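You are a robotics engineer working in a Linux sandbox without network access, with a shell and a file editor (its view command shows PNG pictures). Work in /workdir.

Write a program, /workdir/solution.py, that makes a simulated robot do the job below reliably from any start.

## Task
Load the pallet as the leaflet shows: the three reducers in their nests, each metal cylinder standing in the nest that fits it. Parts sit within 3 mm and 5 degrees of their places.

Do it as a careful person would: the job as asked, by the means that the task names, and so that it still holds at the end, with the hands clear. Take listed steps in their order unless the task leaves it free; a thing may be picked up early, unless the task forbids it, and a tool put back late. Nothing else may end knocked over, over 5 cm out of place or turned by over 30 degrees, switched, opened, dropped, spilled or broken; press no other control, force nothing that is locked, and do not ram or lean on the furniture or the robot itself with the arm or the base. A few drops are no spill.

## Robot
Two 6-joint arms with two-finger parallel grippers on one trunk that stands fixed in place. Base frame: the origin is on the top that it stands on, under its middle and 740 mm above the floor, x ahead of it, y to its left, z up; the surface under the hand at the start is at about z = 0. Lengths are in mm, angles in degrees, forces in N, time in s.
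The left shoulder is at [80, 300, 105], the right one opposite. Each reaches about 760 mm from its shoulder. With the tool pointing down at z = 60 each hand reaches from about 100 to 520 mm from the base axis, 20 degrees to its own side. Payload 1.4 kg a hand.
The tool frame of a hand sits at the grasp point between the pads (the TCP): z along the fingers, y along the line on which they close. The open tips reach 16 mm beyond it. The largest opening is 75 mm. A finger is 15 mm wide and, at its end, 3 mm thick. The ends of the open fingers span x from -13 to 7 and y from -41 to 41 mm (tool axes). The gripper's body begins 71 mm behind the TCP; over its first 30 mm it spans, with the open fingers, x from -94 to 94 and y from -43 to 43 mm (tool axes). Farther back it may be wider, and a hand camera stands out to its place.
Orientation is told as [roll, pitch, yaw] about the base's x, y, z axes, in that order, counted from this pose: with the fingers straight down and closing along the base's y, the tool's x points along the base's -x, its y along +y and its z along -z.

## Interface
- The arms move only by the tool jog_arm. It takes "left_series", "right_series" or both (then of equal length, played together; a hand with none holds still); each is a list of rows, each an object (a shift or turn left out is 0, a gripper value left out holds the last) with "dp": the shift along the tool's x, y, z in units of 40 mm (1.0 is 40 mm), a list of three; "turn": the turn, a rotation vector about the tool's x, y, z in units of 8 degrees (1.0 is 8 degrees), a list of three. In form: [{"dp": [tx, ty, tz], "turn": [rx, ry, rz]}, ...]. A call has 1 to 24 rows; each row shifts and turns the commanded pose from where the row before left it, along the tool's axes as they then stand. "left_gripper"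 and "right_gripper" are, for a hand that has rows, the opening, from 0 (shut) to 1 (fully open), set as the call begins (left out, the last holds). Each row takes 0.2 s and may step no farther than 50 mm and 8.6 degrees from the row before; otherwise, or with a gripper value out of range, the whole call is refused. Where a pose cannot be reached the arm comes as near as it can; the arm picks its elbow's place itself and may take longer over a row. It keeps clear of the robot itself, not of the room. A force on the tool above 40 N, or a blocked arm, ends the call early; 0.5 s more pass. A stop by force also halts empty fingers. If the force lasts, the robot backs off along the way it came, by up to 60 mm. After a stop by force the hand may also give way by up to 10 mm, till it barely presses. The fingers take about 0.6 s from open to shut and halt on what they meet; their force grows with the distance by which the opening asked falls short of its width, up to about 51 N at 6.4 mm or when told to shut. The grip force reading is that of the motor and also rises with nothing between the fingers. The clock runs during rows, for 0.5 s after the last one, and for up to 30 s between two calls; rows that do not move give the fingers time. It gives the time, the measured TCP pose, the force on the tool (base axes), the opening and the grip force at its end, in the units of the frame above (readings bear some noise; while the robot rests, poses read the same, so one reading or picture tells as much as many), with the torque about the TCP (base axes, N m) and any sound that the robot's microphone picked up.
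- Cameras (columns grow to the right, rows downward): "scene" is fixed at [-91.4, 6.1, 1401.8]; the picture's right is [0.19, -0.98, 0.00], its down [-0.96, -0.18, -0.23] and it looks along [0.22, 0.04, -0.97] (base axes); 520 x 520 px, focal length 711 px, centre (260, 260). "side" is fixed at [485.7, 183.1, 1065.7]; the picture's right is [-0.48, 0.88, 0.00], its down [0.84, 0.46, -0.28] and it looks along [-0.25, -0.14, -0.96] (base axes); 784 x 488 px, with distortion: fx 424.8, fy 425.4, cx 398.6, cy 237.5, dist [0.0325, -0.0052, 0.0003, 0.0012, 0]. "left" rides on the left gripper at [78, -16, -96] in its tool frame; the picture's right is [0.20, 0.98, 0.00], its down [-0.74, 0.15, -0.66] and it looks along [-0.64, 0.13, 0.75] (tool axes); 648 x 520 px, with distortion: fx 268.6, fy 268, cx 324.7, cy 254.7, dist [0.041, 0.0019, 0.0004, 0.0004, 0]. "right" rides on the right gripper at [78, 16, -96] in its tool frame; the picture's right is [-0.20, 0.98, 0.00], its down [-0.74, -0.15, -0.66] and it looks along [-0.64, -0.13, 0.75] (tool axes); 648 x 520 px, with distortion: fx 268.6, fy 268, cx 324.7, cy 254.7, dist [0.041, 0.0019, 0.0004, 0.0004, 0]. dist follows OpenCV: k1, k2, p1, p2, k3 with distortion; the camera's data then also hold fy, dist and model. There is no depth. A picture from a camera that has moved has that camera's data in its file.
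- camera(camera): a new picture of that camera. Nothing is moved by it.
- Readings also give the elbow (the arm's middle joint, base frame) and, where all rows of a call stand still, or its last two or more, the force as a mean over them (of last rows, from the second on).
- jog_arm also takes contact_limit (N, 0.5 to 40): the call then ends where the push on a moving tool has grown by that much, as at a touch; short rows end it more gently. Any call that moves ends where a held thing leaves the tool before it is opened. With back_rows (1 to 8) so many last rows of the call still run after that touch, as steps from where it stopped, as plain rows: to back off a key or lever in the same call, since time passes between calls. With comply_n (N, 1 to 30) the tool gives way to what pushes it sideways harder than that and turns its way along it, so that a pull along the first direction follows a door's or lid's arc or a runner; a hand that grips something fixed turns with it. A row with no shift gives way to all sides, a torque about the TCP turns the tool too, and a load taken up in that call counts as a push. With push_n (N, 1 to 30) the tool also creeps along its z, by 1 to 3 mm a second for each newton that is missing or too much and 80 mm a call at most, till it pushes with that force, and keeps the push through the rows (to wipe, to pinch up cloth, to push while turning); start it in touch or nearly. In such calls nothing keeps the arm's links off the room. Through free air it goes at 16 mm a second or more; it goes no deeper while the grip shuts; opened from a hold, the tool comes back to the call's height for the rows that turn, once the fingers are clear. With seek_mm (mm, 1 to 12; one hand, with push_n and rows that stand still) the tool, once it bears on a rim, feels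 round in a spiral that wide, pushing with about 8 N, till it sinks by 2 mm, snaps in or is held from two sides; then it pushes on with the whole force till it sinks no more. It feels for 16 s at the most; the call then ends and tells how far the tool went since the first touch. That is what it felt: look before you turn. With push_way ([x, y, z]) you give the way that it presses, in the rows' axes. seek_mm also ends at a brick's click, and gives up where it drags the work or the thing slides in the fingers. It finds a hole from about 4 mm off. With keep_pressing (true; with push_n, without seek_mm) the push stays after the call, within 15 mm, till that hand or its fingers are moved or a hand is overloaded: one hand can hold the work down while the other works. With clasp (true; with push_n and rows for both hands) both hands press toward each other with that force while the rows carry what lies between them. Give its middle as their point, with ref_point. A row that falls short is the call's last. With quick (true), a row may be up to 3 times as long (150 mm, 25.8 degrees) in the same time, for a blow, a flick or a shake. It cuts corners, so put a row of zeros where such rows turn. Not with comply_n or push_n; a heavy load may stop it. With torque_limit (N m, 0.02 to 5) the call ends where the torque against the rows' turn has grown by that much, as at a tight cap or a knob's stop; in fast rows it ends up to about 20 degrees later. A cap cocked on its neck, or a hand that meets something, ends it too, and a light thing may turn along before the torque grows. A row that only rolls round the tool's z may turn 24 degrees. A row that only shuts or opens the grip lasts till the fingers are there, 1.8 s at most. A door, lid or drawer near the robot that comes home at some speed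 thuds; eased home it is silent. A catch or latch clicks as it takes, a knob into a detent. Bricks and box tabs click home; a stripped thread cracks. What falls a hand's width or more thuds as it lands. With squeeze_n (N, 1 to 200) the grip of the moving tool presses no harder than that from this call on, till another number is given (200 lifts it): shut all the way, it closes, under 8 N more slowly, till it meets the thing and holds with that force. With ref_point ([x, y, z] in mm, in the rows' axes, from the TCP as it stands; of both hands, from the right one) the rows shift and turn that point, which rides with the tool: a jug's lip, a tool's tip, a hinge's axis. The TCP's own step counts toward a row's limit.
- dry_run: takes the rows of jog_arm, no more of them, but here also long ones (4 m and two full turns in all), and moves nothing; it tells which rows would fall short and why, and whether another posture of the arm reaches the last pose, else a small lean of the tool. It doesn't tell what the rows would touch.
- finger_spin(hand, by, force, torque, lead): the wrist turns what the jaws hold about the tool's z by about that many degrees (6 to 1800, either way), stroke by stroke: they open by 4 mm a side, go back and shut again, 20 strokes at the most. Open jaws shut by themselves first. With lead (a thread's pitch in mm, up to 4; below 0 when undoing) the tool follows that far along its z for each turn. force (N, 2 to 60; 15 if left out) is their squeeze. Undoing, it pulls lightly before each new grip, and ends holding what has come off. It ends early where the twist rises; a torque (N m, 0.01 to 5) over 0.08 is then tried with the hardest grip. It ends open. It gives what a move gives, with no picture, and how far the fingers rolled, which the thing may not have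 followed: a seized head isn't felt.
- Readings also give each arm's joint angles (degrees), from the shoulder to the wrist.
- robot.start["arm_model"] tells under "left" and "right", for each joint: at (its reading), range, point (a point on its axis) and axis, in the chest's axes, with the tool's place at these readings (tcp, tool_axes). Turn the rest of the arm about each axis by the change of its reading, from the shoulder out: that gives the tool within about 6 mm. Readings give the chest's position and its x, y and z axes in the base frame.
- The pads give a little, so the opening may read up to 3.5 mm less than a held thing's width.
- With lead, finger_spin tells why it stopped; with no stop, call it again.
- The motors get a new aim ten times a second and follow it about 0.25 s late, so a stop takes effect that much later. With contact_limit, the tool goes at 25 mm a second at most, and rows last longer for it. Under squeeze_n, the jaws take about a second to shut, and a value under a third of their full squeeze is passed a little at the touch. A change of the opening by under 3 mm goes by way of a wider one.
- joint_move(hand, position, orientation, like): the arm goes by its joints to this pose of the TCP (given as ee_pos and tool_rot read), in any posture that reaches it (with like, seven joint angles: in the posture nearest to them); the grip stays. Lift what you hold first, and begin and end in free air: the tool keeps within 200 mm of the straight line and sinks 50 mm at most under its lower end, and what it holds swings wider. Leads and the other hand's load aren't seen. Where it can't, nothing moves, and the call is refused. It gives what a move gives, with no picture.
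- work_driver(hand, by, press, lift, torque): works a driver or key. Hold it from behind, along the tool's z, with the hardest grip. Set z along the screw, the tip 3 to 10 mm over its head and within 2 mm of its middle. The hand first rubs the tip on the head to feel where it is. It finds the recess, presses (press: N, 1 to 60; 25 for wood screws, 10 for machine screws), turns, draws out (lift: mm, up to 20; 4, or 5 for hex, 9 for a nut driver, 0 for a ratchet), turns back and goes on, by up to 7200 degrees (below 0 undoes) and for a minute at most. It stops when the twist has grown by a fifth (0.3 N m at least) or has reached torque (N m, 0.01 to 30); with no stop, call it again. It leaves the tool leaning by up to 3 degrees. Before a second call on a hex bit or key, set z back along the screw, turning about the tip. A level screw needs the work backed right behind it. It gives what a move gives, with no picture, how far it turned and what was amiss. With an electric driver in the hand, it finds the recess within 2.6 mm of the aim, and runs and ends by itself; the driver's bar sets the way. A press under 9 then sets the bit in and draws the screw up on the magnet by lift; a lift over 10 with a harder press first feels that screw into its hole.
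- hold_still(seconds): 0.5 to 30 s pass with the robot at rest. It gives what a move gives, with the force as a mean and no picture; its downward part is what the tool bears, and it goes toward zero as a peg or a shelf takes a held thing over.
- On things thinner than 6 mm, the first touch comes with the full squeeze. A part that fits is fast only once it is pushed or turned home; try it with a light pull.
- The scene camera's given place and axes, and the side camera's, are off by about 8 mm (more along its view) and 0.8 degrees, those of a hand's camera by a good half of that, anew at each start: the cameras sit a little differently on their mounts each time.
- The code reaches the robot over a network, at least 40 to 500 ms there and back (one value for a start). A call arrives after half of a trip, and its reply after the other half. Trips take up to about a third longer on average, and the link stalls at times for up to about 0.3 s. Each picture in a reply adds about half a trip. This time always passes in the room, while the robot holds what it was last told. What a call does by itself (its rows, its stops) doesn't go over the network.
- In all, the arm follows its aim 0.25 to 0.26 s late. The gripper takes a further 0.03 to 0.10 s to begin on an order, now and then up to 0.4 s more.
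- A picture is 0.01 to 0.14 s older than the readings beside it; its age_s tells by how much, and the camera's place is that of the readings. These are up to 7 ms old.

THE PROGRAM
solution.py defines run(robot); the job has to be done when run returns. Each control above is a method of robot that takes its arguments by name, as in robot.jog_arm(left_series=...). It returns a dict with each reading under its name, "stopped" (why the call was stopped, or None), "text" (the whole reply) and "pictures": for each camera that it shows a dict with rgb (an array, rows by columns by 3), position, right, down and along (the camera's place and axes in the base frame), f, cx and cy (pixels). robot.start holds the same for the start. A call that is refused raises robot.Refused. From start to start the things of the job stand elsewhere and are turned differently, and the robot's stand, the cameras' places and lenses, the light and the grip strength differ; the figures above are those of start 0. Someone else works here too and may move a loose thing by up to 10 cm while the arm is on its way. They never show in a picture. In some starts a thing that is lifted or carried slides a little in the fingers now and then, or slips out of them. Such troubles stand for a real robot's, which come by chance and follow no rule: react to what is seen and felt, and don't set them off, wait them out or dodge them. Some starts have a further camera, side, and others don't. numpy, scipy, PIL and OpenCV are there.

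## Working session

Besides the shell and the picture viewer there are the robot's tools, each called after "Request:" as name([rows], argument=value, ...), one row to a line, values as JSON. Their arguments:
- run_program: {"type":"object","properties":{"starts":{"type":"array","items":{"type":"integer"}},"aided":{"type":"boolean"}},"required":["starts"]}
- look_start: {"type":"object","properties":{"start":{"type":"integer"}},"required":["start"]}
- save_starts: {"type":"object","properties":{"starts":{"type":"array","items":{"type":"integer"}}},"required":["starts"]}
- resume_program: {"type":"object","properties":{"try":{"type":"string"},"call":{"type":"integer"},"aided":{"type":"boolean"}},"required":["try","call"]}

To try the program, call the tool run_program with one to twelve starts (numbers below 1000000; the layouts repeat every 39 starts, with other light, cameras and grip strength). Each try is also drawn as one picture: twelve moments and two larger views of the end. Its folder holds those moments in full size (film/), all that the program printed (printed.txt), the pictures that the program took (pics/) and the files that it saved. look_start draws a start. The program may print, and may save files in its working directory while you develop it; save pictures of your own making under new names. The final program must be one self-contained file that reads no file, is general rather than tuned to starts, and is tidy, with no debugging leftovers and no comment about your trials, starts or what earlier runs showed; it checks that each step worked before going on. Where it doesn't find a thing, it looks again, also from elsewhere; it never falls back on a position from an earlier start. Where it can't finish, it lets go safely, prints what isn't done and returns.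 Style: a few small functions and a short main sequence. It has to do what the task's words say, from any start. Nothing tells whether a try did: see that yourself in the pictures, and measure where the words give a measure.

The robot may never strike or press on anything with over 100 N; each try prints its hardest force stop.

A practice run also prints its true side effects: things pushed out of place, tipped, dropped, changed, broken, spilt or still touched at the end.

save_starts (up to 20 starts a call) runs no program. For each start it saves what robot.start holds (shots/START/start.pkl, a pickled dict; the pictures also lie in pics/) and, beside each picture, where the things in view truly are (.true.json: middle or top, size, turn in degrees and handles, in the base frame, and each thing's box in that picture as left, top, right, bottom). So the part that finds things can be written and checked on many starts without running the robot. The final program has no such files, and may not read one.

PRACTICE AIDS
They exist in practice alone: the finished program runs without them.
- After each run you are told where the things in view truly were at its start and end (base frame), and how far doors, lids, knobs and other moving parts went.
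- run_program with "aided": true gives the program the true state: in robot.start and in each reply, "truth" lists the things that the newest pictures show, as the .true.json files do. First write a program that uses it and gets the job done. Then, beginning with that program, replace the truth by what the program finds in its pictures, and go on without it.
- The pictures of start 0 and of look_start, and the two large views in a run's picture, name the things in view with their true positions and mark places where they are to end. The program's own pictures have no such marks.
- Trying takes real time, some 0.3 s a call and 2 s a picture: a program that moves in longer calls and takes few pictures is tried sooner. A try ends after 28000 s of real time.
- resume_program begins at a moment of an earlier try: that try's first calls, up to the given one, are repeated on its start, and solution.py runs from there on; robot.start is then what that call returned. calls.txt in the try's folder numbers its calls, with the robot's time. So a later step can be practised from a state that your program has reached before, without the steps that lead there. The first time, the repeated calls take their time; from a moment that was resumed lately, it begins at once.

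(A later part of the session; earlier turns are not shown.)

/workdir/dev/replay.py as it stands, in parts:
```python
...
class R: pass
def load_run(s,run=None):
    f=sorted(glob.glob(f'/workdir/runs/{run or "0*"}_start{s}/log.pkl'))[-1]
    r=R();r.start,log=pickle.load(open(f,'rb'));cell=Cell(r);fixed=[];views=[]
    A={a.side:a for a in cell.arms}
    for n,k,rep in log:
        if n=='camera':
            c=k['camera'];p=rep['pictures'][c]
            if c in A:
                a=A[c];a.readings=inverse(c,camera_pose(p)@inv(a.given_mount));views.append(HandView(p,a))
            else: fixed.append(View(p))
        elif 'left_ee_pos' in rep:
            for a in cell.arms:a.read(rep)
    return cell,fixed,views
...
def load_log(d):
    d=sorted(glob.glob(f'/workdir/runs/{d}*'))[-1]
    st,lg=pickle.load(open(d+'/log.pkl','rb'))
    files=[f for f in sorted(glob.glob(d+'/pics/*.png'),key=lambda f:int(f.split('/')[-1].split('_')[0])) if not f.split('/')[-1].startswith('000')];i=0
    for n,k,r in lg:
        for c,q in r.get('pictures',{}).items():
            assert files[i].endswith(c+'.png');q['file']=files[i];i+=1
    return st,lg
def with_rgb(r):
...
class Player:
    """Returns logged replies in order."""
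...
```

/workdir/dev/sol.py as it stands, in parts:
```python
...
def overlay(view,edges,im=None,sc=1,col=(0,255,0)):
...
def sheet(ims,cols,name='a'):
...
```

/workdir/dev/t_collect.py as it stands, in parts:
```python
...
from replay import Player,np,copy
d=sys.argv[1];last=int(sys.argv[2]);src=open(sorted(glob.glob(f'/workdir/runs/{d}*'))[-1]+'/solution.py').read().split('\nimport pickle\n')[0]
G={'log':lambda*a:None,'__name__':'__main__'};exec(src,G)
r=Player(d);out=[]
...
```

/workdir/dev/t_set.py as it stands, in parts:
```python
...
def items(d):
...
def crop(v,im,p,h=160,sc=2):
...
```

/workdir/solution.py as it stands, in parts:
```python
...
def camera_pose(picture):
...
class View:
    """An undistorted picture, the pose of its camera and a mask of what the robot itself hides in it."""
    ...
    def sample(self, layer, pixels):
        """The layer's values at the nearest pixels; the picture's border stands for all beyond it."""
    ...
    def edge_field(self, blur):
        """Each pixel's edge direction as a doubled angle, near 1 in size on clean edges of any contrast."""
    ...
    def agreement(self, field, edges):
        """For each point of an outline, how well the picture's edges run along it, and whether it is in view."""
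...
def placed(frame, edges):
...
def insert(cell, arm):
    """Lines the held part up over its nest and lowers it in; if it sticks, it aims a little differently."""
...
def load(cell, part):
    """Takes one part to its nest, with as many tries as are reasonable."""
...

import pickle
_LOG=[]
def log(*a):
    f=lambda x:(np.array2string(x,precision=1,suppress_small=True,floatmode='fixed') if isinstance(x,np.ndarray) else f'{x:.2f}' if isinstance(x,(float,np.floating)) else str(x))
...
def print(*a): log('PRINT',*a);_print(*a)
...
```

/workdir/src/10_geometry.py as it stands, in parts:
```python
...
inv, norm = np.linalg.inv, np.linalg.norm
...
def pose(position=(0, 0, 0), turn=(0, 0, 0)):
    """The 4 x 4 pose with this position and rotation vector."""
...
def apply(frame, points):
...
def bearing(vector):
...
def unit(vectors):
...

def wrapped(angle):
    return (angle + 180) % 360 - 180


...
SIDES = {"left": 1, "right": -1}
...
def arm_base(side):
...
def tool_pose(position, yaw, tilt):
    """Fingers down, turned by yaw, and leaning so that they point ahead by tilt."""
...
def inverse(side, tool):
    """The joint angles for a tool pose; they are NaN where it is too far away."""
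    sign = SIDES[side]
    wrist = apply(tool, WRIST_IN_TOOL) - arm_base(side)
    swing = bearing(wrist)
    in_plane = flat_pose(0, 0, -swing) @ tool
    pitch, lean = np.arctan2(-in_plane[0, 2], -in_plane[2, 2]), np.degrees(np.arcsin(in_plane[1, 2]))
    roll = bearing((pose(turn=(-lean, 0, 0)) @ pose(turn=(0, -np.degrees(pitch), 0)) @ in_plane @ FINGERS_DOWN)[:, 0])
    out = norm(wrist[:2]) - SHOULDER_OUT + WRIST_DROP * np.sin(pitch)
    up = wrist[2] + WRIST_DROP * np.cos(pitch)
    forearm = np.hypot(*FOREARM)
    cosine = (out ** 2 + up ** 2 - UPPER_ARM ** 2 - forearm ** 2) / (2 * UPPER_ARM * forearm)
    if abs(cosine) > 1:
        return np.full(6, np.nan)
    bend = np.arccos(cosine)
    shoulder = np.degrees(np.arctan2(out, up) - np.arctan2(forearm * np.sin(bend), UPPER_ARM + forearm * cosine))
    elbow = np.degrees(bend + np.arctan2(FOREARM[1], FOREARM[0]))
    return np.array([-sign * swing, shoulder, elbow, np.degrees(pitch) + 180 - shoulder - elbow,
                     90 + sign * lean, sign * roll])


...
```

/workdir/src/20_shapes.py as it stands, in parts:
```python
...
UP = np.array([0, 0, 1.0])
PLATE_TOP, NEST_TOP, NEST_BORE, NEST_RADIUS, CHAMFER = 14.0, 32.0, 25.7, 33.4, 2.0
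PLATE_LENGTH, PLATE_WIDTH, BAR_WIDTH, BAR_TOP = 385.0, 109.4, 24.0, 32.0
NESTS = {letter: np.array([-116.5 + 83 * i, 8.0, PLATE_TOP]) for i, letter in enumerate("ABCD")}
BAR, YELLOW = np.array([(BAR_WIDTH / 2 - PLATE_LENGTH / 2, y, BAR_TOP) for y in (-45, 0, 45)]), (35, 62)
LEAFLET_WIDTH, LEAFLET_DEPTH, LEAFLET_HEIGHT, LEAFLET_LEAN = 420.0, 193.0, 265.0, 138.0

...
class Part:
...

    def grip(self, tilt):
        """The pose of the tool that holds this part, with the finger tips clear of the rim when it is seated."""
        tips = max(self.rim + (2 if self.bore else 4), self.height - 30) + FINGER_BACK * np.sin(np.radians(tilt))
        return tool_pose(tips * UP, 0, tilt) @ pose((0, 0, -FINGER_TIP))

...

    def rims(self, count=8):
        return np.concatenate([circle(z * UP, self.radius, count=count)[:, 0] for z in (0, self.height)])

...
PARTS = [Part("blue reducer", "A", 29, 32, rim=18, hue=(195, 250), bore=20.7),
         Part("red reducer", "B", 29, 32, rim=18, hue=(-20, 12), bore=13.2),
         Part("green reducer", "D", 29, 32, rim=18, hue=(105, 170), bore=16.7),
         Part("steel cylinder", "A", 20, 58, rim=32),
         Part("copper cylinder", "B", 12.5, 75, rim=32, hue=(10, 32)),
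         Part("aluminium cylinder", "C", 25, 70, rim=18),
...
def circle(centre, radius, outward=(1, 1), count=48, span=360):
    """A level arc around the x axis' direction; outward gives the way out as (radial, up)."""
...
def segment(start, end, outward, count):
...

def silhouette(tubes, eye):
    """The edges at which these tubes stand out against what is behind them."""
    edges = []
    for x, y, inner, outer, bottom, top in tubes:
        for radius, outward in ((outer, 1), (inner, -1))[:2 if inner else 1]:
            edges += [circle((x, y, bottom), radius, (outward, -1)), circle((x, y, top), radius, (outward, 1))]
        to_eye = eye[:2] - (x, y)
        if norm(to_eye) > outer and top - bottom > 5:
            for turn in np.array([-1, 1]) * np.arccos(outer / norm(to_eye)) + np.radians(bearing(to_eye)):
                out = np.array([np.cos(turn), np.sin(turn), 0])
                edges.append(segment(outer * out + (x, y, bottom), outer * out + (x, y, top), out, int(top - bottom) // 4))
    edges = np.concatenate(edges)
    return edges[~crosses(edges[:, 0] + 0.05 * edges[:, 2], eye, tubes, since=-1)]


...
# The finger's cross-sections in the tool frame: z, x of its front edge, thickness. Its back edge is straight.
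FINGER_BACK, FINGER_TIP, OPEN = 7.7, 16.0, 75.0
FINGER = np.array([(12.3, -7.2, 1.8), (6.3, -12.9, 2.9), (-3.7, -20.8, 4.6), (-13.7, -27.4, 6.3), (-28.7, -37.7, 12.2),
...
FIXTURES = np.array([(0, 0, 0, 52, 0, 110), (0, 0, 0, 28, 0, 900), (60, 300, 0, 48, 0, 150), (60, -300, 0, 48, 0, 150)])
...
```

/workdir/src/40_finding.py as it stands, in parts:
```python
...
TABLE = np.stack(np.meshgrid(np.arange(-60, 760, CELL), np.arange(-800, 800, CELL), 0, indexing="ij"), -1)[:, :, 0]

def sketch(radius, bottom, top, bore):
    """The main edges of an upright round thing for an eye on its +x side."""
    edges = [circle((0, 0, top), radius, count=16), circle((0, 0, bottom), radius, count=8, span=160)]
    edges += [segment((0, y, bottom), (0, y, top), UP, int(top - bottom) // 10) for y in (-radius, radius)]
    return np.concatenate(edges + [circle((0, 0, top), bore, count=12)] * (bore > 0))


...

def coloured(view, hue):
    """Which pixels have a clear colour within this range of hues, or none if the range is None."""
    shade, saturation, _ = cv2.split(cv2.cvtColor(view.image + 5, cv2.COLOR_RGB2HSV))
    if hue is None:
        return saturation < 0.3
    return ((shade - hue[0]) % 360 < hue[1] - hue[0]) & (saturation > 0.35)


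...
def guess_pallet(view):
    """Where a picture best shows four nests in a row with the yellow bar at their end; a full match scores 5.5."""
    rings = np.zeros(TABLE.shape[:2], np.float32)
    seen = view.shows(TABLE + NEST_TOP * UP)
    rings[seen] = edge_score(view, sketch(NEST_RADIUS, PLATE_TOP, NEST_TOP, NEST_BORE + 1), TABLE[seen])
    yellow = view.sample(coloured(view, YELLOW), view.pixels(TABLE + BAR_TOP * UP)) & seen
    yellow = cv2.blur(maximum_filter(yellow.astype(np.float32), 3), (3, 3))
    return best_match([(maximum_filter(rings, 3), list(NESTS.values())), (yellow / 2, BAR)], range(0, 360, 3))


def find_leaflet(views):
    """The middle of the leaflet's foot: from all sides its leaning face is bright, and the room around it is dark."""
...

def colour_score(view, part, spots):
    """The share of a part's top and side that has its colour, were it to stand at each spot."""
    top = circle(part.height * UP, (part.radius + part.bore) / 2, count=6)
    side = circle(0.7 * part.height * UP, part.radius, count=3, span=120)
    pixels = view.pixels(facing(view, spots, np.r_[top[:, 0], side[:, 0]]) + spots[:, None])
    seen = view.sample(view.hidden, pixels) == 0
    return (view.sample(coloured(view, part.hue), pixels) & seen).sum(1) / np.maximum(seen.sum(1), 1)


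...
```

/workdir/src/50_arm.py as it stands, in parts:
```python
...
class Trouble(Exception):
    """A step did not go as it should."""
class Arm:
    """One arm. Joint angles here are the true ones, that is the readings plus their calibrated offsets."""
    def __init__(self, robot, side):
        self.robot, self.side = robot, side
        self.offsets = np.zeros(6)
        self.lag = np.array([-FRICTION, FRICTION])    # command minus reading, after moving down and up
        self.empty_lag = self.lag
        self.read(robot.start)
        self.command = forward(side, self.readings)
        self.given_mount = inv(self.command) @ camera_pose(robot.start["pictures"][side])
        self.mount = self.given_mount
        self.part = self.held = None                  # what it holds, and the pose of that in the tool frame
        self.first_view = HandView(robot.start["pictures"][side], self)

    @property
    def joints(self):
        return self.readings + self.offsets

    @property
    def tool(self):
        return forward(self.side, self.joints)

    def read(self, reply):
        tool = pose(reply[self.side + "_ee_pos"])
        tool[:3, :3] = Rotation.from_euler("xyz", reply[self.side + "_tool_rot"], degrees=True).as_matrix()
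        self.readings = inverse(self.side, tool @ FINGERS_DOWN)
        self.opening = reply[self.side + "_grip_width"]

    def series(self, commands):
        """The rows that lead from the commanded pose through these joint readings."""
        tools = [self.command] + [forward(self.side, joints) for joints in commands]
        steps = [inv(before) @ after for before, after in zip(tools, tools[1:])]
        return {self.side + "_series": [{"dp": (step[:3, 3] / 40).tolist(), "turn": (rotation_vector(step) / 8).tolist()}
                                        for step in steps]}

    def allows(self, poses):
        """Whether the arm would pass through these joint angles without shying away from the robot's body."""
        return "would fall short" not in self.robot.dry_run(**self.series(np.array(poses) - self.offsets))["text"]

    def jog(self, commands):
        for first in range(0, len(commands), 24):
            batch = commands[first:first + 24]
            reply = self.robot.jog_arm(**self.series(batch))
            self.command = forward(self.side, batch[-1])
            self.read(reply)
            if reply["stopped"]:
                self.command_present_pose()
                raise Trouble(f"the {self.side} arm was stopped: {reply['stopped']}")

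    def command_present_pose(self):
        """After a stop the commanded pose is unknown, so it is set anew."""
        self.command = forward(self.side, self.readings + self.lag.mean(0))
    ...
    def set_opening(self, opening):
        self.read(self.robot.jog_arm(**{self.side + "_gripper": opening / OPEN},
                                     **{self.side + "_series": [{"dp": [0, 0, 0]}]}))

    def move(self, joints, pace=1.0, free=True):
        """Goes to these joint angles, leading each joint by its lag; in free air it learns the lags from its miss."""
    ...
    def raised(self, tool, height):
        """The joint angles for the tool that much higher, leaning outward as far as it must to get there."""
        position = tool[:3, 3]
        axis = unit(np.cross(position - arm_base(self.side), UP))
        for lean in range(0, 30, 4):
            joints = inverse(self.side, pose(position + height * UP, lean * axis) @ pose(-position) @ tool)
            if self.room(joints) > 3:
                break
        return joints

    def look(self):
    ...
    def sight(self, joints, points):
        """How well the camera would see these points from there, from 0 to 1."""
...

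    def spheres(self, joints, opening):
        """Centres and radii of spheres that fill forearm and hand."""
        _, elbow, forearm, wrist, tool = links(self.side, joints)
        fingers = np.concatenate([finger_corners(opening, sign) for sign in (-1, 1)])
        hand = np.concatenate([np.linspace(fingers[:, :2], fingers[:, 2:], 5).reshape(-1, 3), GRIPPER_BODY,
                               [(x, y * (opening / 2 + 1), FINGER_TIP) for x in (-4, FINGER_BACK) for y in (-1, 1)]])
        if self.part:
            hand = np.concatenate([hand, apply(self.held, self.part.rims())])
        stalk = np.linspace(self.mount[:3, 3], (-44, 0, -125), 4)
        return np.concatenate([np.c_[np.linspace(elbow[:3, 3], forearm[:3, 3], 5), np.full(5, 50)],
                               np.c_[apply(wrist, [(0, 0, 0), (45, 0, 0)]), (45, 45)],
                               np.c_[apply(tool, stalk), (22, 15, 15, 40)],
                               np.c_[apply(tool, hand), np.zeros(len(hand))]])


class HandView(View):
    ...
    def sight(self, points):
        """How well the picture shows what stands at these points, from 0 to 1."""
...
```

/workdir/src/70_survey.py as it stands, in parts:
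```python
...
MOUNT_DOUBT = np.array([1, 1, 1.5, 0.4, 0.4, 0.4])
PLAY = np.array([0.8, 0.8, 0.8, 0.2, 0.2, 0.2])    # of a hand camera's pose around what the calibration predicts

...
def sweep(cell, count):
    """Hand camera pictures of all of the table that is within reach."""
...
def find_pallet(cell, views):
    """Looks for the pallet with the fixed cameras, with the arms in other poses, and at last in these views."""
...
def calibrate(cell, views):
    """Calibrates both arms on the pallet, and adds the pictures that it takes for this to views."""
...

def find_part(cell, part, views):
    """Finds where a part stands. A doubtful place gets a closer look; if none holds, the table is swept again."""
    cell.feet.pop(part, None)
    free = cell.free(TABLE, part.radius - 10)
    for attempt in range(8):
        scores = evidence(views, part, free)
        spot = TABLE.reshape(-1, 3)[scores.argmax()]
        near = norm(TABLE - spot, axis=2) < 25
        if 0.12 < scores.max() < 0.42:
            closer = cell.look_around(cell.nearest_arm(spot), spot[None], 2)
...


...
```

```bash
cd /workdir
git init -q 2>/dev/null; cp -r src /tmp/src_v1; python3 - <<'E'
import re
def sub(p,*pairs):
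    s=open(p).read()
    for a,b in pairs:
        assert a in s,(p,a)
        s=s.replace(a,b)
    open(p,'w').write(s)
def between(p,a,b,new):
    s=open(p).read();i=s.index(a);j=s.index(b,i) if b else len(s)
    open(p,'w').write(s[:i]+new+s[j:])

sub('src/10_geometry.py',('''def wrapped(angle):
    return (angle + 180) % 360 - 180
''','''def lean(frame):
    """How far a frame's z is from pointing up."""
    return np.degrees(np.arccos(np.clip(frame[2, 2], -1, 1)))


def pointing(position, axis):
    """The pose whose z is this axis and whose y is level."""
    return pose(position, (0, 0, bearing(axis))) @ pose(turn=(0, np.degrees(np.arccos(np.clip(axis[2], -1, 1))), 0))
'''),
("pitch, lean = np.arctan2","pitch, sway = np.arctan2"),("pose(turn=(-lean, 0, 0))","pose(turn=(-sway, 0, 0))"),("90 + sign * lean","90 + sign * sway"))

between('src/20_shapes.py','    def grip(self, tilt):','    def rims(','''    @property
    def body(self):
        """The length of its widest stretch, which for a reducer is the flange, and the height of that one's middle."""
        length = self.height - self.rim if self.bore else self.height
        return length, self.height - length / 2

    def grip(self, tilt):
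        """The pose of the tool that holds this part. From above, the finger tips stay clear of the rim when it is
        seated; from the side, they stay clear of the table when it lies."""
        if tilt < SIDE_GRIP:
            tip = (max(self.rim + (2 if self.bore else 4), self.height - 30) + 6 * abs(np.sin(np.radians(tilt)))) * UP
        else:
            past = min(self.radius - 6, 10)
            tip = (past, 0, self.height - min(self.body[0] / 2, 16) - past / np.tan(np.radians(tilt)))
        return tool_pose(tip, 0, tilt) @ pose(-FINGER_TIP)

    def ends_up(self, frame):
        """The poses that look like frame: a cylinder is the same either way round."""
        return [frame] if self.bore else [frame, self.turned_over(frame)]

    def turned_over(self, frame):
        return frame @ pose(2 * self.body[1] * UP, (0, 180, 0))

    def outline(self, eye):
        return silhouette(self.tubes, eye)

    def all_edges(self, eye):
        return silhouette(self.tubes, eye, since=0)

''')
sub('src/20_shapes.py',
('''def silhouette(tubes, eye):
    """The edges at which these tubes stand out against what is behind them."""''','''def silhouette(tubes, eye, since=-1.0):
    """The edges at which these tubes stand out against the background; with since = 0, all their visible edges."""'''),
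("eye, tubes, since=-1)]","eye, tubes, since)]"),
("FINGER_BACK, FINGER_TIP, OPEN = 7.7, 16.0, 75.0","FINGER_BACK, FINGER_TIP, OPEN = 7.7, np.array([2.0, 0, 16]), 75.0"),
("LEAFLET_WIDTH, LEAFLET_DEPTH","SIDE_GRIP = 40.0    # the fingers' angle to a part's axis from which on they hold it from the side\nLEAFLET_WIDTH, LEAFLET_DEPTH"))
sub('src/50_arm.py',("(x, y * (opening / 2 + 1), FINGER_TIP) for","(x, y * (opening / 2 + 1), FINGER_TIP[2]) for"),
('''        for lean in range(0, 30, 4):
            joints = inverse(self.side, pose(position + height * UP, lean * axis)''','''        for angle in range(0, 30, 4):
            joints = inverse(self.side, pose(position + height * UP, angle * axis)'''),
("opening / OPEN},","min(opening / OPEN, 1)},"),
('''                raise Trouble(f"the {self.side} arm was stopped: {reply['stopped']}")
''','''            if self.part and not self.holds(self.part):
                raise Trouble(f"the {self.part.name} slipped out of the fingers")
            if reply["stopped"]:
                raise Trouble(f"the {self.side} arm was {reply['stopped']}")
'''),
('''    def series(self''','''    def holds(self, part):
        return -5 < self.opening - 2 * part.radius < 2

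    def series(self'''))

between('src/40_finding.py','def sketch(','def coloured','''def sketch(radius, length, bore):
    """The main edges of a round thing about its middle, for an eye on its +x and +z side."""
    end = length / 2 * UP
    edges = [circle(end, radius, count=16), circle(-end, radius, count=8, span=160)]
    edges += [segment((0, y, 0) - end, (0, y, 0) + end, UP, int(length) // 10) for y in (-radius, radius)]
    return np.concatenate(edges + [circle(end, bore, count=12)] * (bore > 0))


def facing(view, middles, axes, vectors):
    """Copies of these vectors, one for each middle, with their z along its axis and with x and z facing the camera."""
    to_eye = view.eye - middles
    z = axes * np.sign((axes * to_eye).sum(1, keepdims=True))
    y = unit(np.cross(z, to_eye))
    turns = np.array([np.cross(y, z), y, z], np.float32)
    return np.moveaxis(np.tensordot(vectors.astype(np.float32), turns, 1), -2, 0)


def edge_score(view, edges, middles, axes=UP, blur=1.0):
    """How well the picture shows this sketch about each middle, from 0 to 1."""
    edges = facing(view, middles, axes, edges[:, :2])
    edges[:, :, 0] += middles[:, None]
    agrees, seen = view.agreement(view.edge_field(blur), edges)
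    return np.maximum(agrees.sum(1) / np.maximum(seen.sum(1), 0.7 * seen.shape[1]), 0)


''')
sub('src/40_finding.py',("    rings[seen] = edge_score(view, sketch(NEST_RADIUS, PLATE_TOP, NEST_TOP, NEST_BORE + 1), TABLE[seen])",
"    ring = sketch(NEST_RADIUS, NEST_TOP - PLATE_TOP, NEST_BORE + 1)\n    rings[seen] = edge_score(view, ring, TABLE[seen] + (NEST_TOP + PLATE_TOP) / 2 * UP)"))
between('src/40_finding.py','def colour_score',None,'''def colour_score(view, part, middles, axes):
    """The share of a part's end and side that has its colour, were its body about each middle."""
    end = part.body[0] / 2 * UP
    points = [circle(end, (part.radius + part.bore) / 2, count=5)]
    points += [circle(share * end, part.radius, count=2, span=120) for share in (-0.5, 0.4)]
    pixels = view.pixels(facing(view, middles, axes, np.concatenate(points)[:, 0]) + middles[:, None])
    seen = view.sample(view.hidden, pixels) == 0
    return (view.sample(coloured(view, part.hue), pixels) & seen).sum(1) / np.maximum(seen.sum(1), 1)


def likeness(view, part, middles, axes=UP, blur=1.0):
    """How much the picture looks as if this part's body were about each middle, from 0 to 1."""
    axes = np.broadcast_to(axes, middles.shape)
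    score = colour_score(view, part, middles, axes)
    likely = score > 0.4
    score[likely] *= edge_score(view, sketch(part.radius, part.body[0], part.bore), middles[likely], axes[likely], blur)
    return score * likely


def find_standing(views, part, free):
    """The best score of a part that stands upright on a free spot of the table, and that spot."""
    total, weights = np.zeros(free.shape), np.full(free.shape, 0.2)
    for view in views:
        weight, score = np.zeros(free.shape), np.zeros(free.shape)
        weight[free] = view.sight(TABLE[free])
        score[weight > 0] = likeness(view, part, TABLE[weight > 0] + part.body[1] * UP)
        total += weight * (score + 2 * maximum_filter(score, 3)) / 3
        weights += weight
    return (total / weights).max(), TABLE.reshape(-1, 3)[(total / weights).argmax()]


def evidence(views, part, middles, axes, blur):
    """For each pose of a part's body, its mean likeness in those pictures that show it."""
    total, weights = np.zeros(len(middles)), np.full(len(middles), 0.2)
    for view in views:
        weight = view.sight(middles - 25 * UP)
        weights += weight
        for chunk in np.array_split(np.flatnonzero(weight), len(middles) // 40000 + 1):
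            total[chunk] += weight[chunk] * likeness(view, part, middles[chunk], axes[chunk], blur)
    return total / weights


''')
E
cat > src/60_cell.py <<'E'
# ---------------------------------------------------------------- the workplace, and ways through it

PARKED = np.array([0, -42, 116, 82, 90, 0.0])
# Shoulder, elbow and wrist angles that hold the hand high, from near the arm's foot to far out.
FOLDED, HALFWAY, UNFOLDED = np.array([(-35, 110, 82.0), (-3, 94, 76), (26, 65, 70)])
SAFE_GAP = 20.0


def tucked(joints):
    return np.r_[joints[0], FOLDED, 90, joints[5]]


def box_gaps(points, frame, low, high):
    local = apply(inv(frame), points)
    return np.maximum(low - local, local - high).max(1)


def balls(points, radius):
    return np.insert(np.reshape(points, (-1, 3)), 3, radius, axis=1)


class Cell:
    """The two arms and what is known of the things around them."""

    def __init__(self, robot):
        self.robot = robot
        self.arms = [Arm(robot, side) for side in SIDES]
        self.pallet = self.leaflet = None
        self.places = {}     # the pose of each part that is not in a hand
        self.seated = []
        self.widths = dict.fromkeys(SIDES, 450.0)    # how far to either side the room is known to be free
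        self.random = np.random.default_rng(0)

    def other(self, arm):
        return self.arms[self.arms[0] is arm]

    def nearest_arm(self, point):
        return self.arms[int(point[1] < 0)]

    def seat(self, part):
        return self.pallet @ pose(NESTS[part.nest])

    def own_nest(self, part):
        """A part, its nest and what is in that."""
        return [part, part.nest, *(other for other in self.seated if other.nest == part.nest)]

    def note(self, part, frame):
        self.places[part] = frame
        side = self.nearest_arm(frame[:3, 3]).side
        self.widths[side] = max(self.widths[side], abs(frame[1, 3]) + 130)

    def tubes(self, but=()):
        """Upright tubes around the parts and nests."""
        tubes = []
        for part, frame in self.places.items():
            if part not in but:
                rims = apply(frame, part.rims())
                middle = rims.mean(0)[:2]
                tubes.append((*middle, 0, norm(rims[:, :2] - middle, axis=1).max(), rims[:, 2].min(), rims[:, 2].max()))
        if self.pallet is not None:
            tubes += [(*apply(self.pallet, nest)[:2], 0, NEST_RADIUS, PLATE_TOP, NEST_TOP)
                      for letter, nest in NESTS.items() if letter not in but]
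        return np.reshape(tubes, (-1, 6))

    def gaps(self, spheres, but=()):
        """How far each sphere is from the nearest thing that stands in the room."""
        points = spheres[:, :3]
        gaps = [np.maximum(np.hypot(points[:, 0] - x, points[:, 1] - y) - radius, points[:, 2] - top)
                for x, y, _, radius, _, top in np.concatenate([FIXTURES, self.tubes(but)])]
        if self.pallet is not None:
            low = (-PLATE_LENGTH / 2, -PLATE_WIDTH / 2, -99)
            gaps += [box_gaps(points, self.pallet, low, (x, PLATE_WIDTH / 2, z))
                     for x, z in ((PLATE_LENGTH / 2, PLATE_TOP), (BAR_WIDTH - PLATE_LENGTH / 2, BAR_TOP))]
        if self.leaflet is not None:
            half = LEAFLET_WIDTH / 2
            face = apply(inv(self.leaflet), points) @ unit(np.array([-LEAFLET_HEIGHT, 0, LEAFLET_LEAN]))
            box = box_gaps(points, self.leaflet, (0, -half, -99), (LEAFLET_DEPTH, half, LEAFLET_HEIGHT))
            gaps.append(np.maximum(face, box) - 5)
        return np.min(gaps, 0) - spheres[:, 3]

    def clearance(self, arm, joints, opening=OPEN, but=(), loaded=True):
        """The least gap between the arm and anything else; above the table, 10 mm are added to its height."""
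        spheres = arm.spheres(joints, opening, loaded)
        other = self.other(arm).spheres(self.other(arm).joints, OPEN)
        apart = cdist(spheres[:, :3], other[:, :3]) - spheres[:, 3:] - other[:, 3]
        wall = self.widths[arm.side] - abs(spheres[:, 1]) - spheres[:, 3]
        height = (spheres[:, 2] - spheres[:, 3]).min()
        return min(self.gaps(spheres, but).min(), apart.min(), wall.min(), height + 10 * (height > 0))

    def travel(self, arm, goal):
        """Takes the raised hand to these joint angles; where the direct way is tight, it folds in first."""
        start = arm.joints

        def least_gap(stops):
            way = np.concatenate([np.linspace(*pair, 10)[1:] for pair in zip([start] + stops, stops)])
            return min(self.clearance(arm, joints, arm.opening) for joints in way)

        routes = [[goal], [tucked(start), goal], [tucked(goal), goal], [tucked(start), tucked(goal), goal]]
        route = max(routes, key=lambda stops: min(least_gap(stops), SAFE_GAP) - len(stops))
        if least_gap(route) < 0:
            raise Trouble(f"the {arm.side} arm has no free way")
        for joints in route:
            arm.move(joints)

    def park(self, arm):
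        if abs(arm.joints - PARKED).max() > 8:
            self.travel(arm, PARKED)

    def look_around(self, arm, points, count, choice=300):
        """Pictures from those of many high poses that together show these points best."""
        self.park(self.other(arm))
        farthest, outward = (HALFWAY, -15) if self.leaflet is None else (UNFOLDED, -70)
        draws = self.random.uniform((outward, 0, 60, -105), (70, 1, 120, 105), (choice, 4))
        poses = [np.r_[swing, FOLDED + (farthest - FOLDED) * out, sway, roll] for swing, out, sway, roll in draws]
        poses = [joints for joints in poses if self.clearance(arm, joints) > SAFE_GAP]
        sights = np.array([arm.sight(joints, points) for joints in poses])
        chosen, unseen = [], np.ones(len(points))
        for _ in range(count):
            best = np.argmax(sights @ unseen)
            chosen.append(poses[best])
            unseen *= 1 - 0.7 * sights[best]
            sights[best] = 0
        views = []
        while chosen:
            self.travel(arm, chosen.pop(np.argmin(norm(np.array(chosen) - arm.joints, axis=1))))
            views.append(arm.look())
        return views

    def fixed_views(self):
        return [View(self.robot.camera(camera=name)["pictures"][name])
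                for name in self.robot.start["pictures"] if name not in SIDES]


E
cat > dev/ed.py <<'E'
def sub(p,*pairs):
    p='/workdir/'+p;s=open(p).read()
    for a,b in pairs:
        assert a in s,(p,a)
        s=s.replace(a,b)
    open(p,'w').write(s)
def between(p,a,b,new):
    p='/workdir/'+p;s=open(p).read();i=s.index(a);j=s.index(b,i) if b else len(s)
    open(p,'w').write(s[:i]+new+s[j:])
E
cd dev; python3 - <<'E'
from ed import *
sub('src/50_arm.py',('''    def spheres(self, joints, opening):
        """Centres and radii of spheres that fill forearm and hand."""''','''    def spheres(self, joints, opening, loaded=True):
        """Centres and radii of spheres that fill forearm, hand and what that holds."""'''),("        if self.part:\n            hand =","        if self.part and loaded:\n            hand ="))
between('src/70_survey.py','def find_part',None,'''def resting_poses(cell, part, spots):
    """Random middles and axes of a part's body over these spots: standing or lying, and by the pallet also leaning."""
    random, (length, height) = cell.random, part.body
    headings = random.uniform(0, np.pi, 14 * len(spots))
    middles = [spots + z * UP for z in {height, length / 2}] + [np.tile(spots, (14, 1)) + part.radius * UP]
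    axes = [np.tile(UP, (len(spots), 1))] * (len(middles) - 1) + [np.c_[np.cos(headings), np.sin(headings), 0 * headings]]
    on_pallet = np.tile(spots[(abs(apply(inv(cell.pallet), spots)[:, :2]) < (PLATE_LENGTH / 2 + 30, 85)).all(1)], (300, 1))
    middles.append(on_pallet + random.uniform(10, NEST_TOP + 18 + height, (len(on_pallet), 1)) * UP)
    axes.append(unit(random.normal(size=on_pallet.shape) * (1, 1, 1.5)))
    return np.concatenate(middles), np.concatenate(axes)


def locate(cell, part, views, spots):
    """The best score of a part in any pose over these spots, and that pose. The best poses are varied and tried again."""
    middles, axes = resting_poses(cell, part, spots)
    length, height = part.body
    for spread in (4, 4, 3, 3, 2, 2, 1.5, 1, 0.5):
        lowest = middles[:, 2] - part.radius * norm(axes[:, :2], axis=1) - length / 2 * abs(axes[:, 2])
        room = cell.gaps(balls(middles, min(part.radius, length / 2)), cell.own_nest(part))
        middles, axes = (values[(lowest > -10) & (room > -8)] for values in (middles, axes))
        scores = evidence(views, part, middles, axes, blur=max(spread / 2, 1))
        best = np.argsort(-scores)[:int(100 * spread)]
        changes = cell.random.normal(size=(2, 30, len(best), 3)) * spread * np.linspace(0, 1, 30)[:, None, None]
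        middles, axes = (middles[best] + changes[0]).reshape(-1, 3), unit(axes[best] + changes[1] / 25).reshape(-1, 3)
    frame = pointing(middles[0], axes[0] * np.copysign(1, axes[0, 2])) @ pose(-height * UP)
    if part.bore:
        frame = max(frame, part.turned_over(frame), key=lambda frame: sum(barrel_shown(view, part, frame) for view in views))
    log("locate", scores.max(), frame[:3, 3], frame[:3, 2])
    return scores.max(), pose((*frame[:2, 3], 0)) if lean(frame) < 10 and frame[2, 3] < 10 else frame


def barrel_shown(view, part, frame):
    """How well a picture shows a reducer's narrow end where this pose has it."""
    edges = part.all_edges(apply(inv(frame), view.eye))
    return view.agreement(view.edge_field(1.5), placed(frame, edges[edges[:, 0, 2] < part.rim - 1]))[0].sum()


def find_part(cell, part, near):
    """Finds a part however it stands or lies: by close looks around this point, and else all over the table."""
    cell.places.pop(part, None)
    spots, overview = TABLE.reshape(-1, 3), []
    spots = spots[cdist(spots, [arm_base(side) for side in SIDES]).min(1) < 650]
    for attempt in range(6):
        distance = norm((spots - near)[:, :2], axis=1)
        around = spots[distance < (60 if attempt else 130)]
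        score, frame = locate(cell, part, cell.look_around(cell.nearest_arm(near), around[::9], 4), around)
        if score > FOUND:
            return cell.note(part, frame)
        spots = spots[distance > (25 if attempt else 0)]
        overview += sweep(cell, 5) if attempt % 2 == 0 else []
        near = locate(cell, part, overview, spots)[1][:3, 3]
    raise Trouble(f"the {part.name} was not found")


def survey(cell):
    """Calibrates the arms and finds the pallet, the leaflet and all parts."""
    for arm in cell.arms:
        arm.move(PARKED)
    views = sweep(cell, 8)
    find_pallet(cell, views)
    calibrate(cell, views)
    cell.leaflet = find_leaflet(views)
    for part in sorted(PARTS, key=lambda part: (part.hue is None, -part.radius)):
        free = cell.gaps(balls(TABLE + 5 * UP, part.radius - 10)).reshape(TABLE.shape[:2]) > 0
        score, spot = find_standing(views, part, free)
        log("standing", part.name, score, spot)
        if score > FOUND:
            cell.note(part, pose(spot))
        else:
            find_part(cell, part, spot)


''')
sub('src/70_survey.py',("PLAY = np","FOUND = 0.4    # the least score of a part that is really there\nPLAY = np"))
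E
cat > t_loc.py <<'E'
# t_loc.py run part from to: locate() on the hand pictures of these calls, compared with the truth
from replay import *
import sys,time,os
def state(d,upto):
    """calibration of a run, by replaying its own solution's survey"""
    f=f'/tmp/state_{d}.pkl'
    if not os.path.exists(f):
        src=open(sorted(glob.glob(f'/workdir/runs/{d}*'))[-1]+'/solution.py').read().split('\nimport pickle\n')[0]
        G={'log':lambda*a:None,'__name__':'__main__'};exec(src,G);c=G['Cell'](Player(d));G['survey'](c)
        pl={p.name:(v if v.ndim==2 else pose(v)) for p,v in getattr(c,'places',getattr(c,'feet',None)).items()}
        pickle.dump((c.pallet,c.leaflet,[(a.offsets,a.mount) for a in c.arms],pl),open(f,'wb'))
    st,lg=load_log(d);r=R();r.start=st;cell=Cell(r)
    cell.pallet,cell.leaflet,C,pl=pickle.load(open(f,'rb'))
    for a,c in zip(cell.arms,C):a.offsets,a.mount=c
    for p in PARTS: cell.note(p,pl[p.name])
    return cell,lg
def hand_views(cell,lg,lo,hi):
    A={a.side:a for a in cell.arms};views=[]
    for i,(n,k,rep) in enumerate(lg,1):
        if 'left_ee_pos' in rep:
            for a in cell.arms:a.read(rep)
        if lo<=i<=hi and n=='camera' and k['camera'] in A:
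            a=A[k['camera']];p=with_rgb(rep)['pictures'][a.side]
            a.readings=inverse(a.side,camera_pose(p)@inv(a.given_mount));views.append(HandView(p,a))
    return views
def show(views,part,frame,h=110):
    from t_set import crop
    return [crop(v,overlay(v,placed(frame,part.outline(apply(inv(frame),v.eye))),sc=2),apply(frame,[0,0,part.height/2]),h) for v in views]
if __name__=='__main__':
    ims=[]
    for d,nm,lo,hi,near in (('015_start7','copper',245,312,(359,-409,0)),('015_start10','green',150,212,(210,-73,0))):
        cell,lg=state(d,lo);part=[p for p in PARTS if p.name.startswith(nm)][0]
        for p in PARTS[:PARTS.index(part)]: cell.note(p,cell.seat(p));cell.seated.append(p)
        cell.places.pop(part);views=hand_views(cell,lg,lo,hi)
        near=np.array(near,float);arm=cell.nearest_arm(near)
        best=sorted([v for v in views if v.arm is arm],key=lambda v:-v.sight(near[None])[0])[:4]
        spots=TABLE.reshape(-1,3);t=time.time()
        s,f=locate(cell,part,best,spots[norm(spots-near,axis=1)<130]);print(d,[round(v.sight(near[None])[0],2) for v in best],s,apply(f,[0,0,part.height/2]),f[:3,2],lean(f),time.time()-t)
        ims+=show(best,part,f)
        t=time.time();spots=spots[cdist(spots, [arm_base(side) for side in SIDES]).min(1) < 650]
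        s,f=locate(cell,part,views[:10],spots);print('  all',s,apply(f,[0,0,part.height/2]),f[:3,2],time.time()-t)
    sheet(ims,4)
E
python3 t_loc.py
```

```text
015_start7 [np.float64(0.74), np.float64(0.69), np.float64(0.58), np.float64(0.54)] 0.5243175814945321 [ 373.28 -434.33   10.01] [ 0.88 -0.47  0.07] 85.97430908670641 2.819053888320923
  all 0.4507521384796068 [ 369.59 -432.54   13.95] [ 0.87 -0.49  0.04] 27.031018257141113
015_start10 [np.float64(0.6), np.float64(0.6), np.float64(0.6), np.float64(0.53)] 0.8263044746540195 [215.21 -71.49  54.74] [ 0.27  0.14 -0.95] 162.07079053368602 6.653825283050537
  all 0.7765846867547738 [216.04 -71.55  53.99] [ 0.23  0.14 -0.96] 28.154504776000977
```

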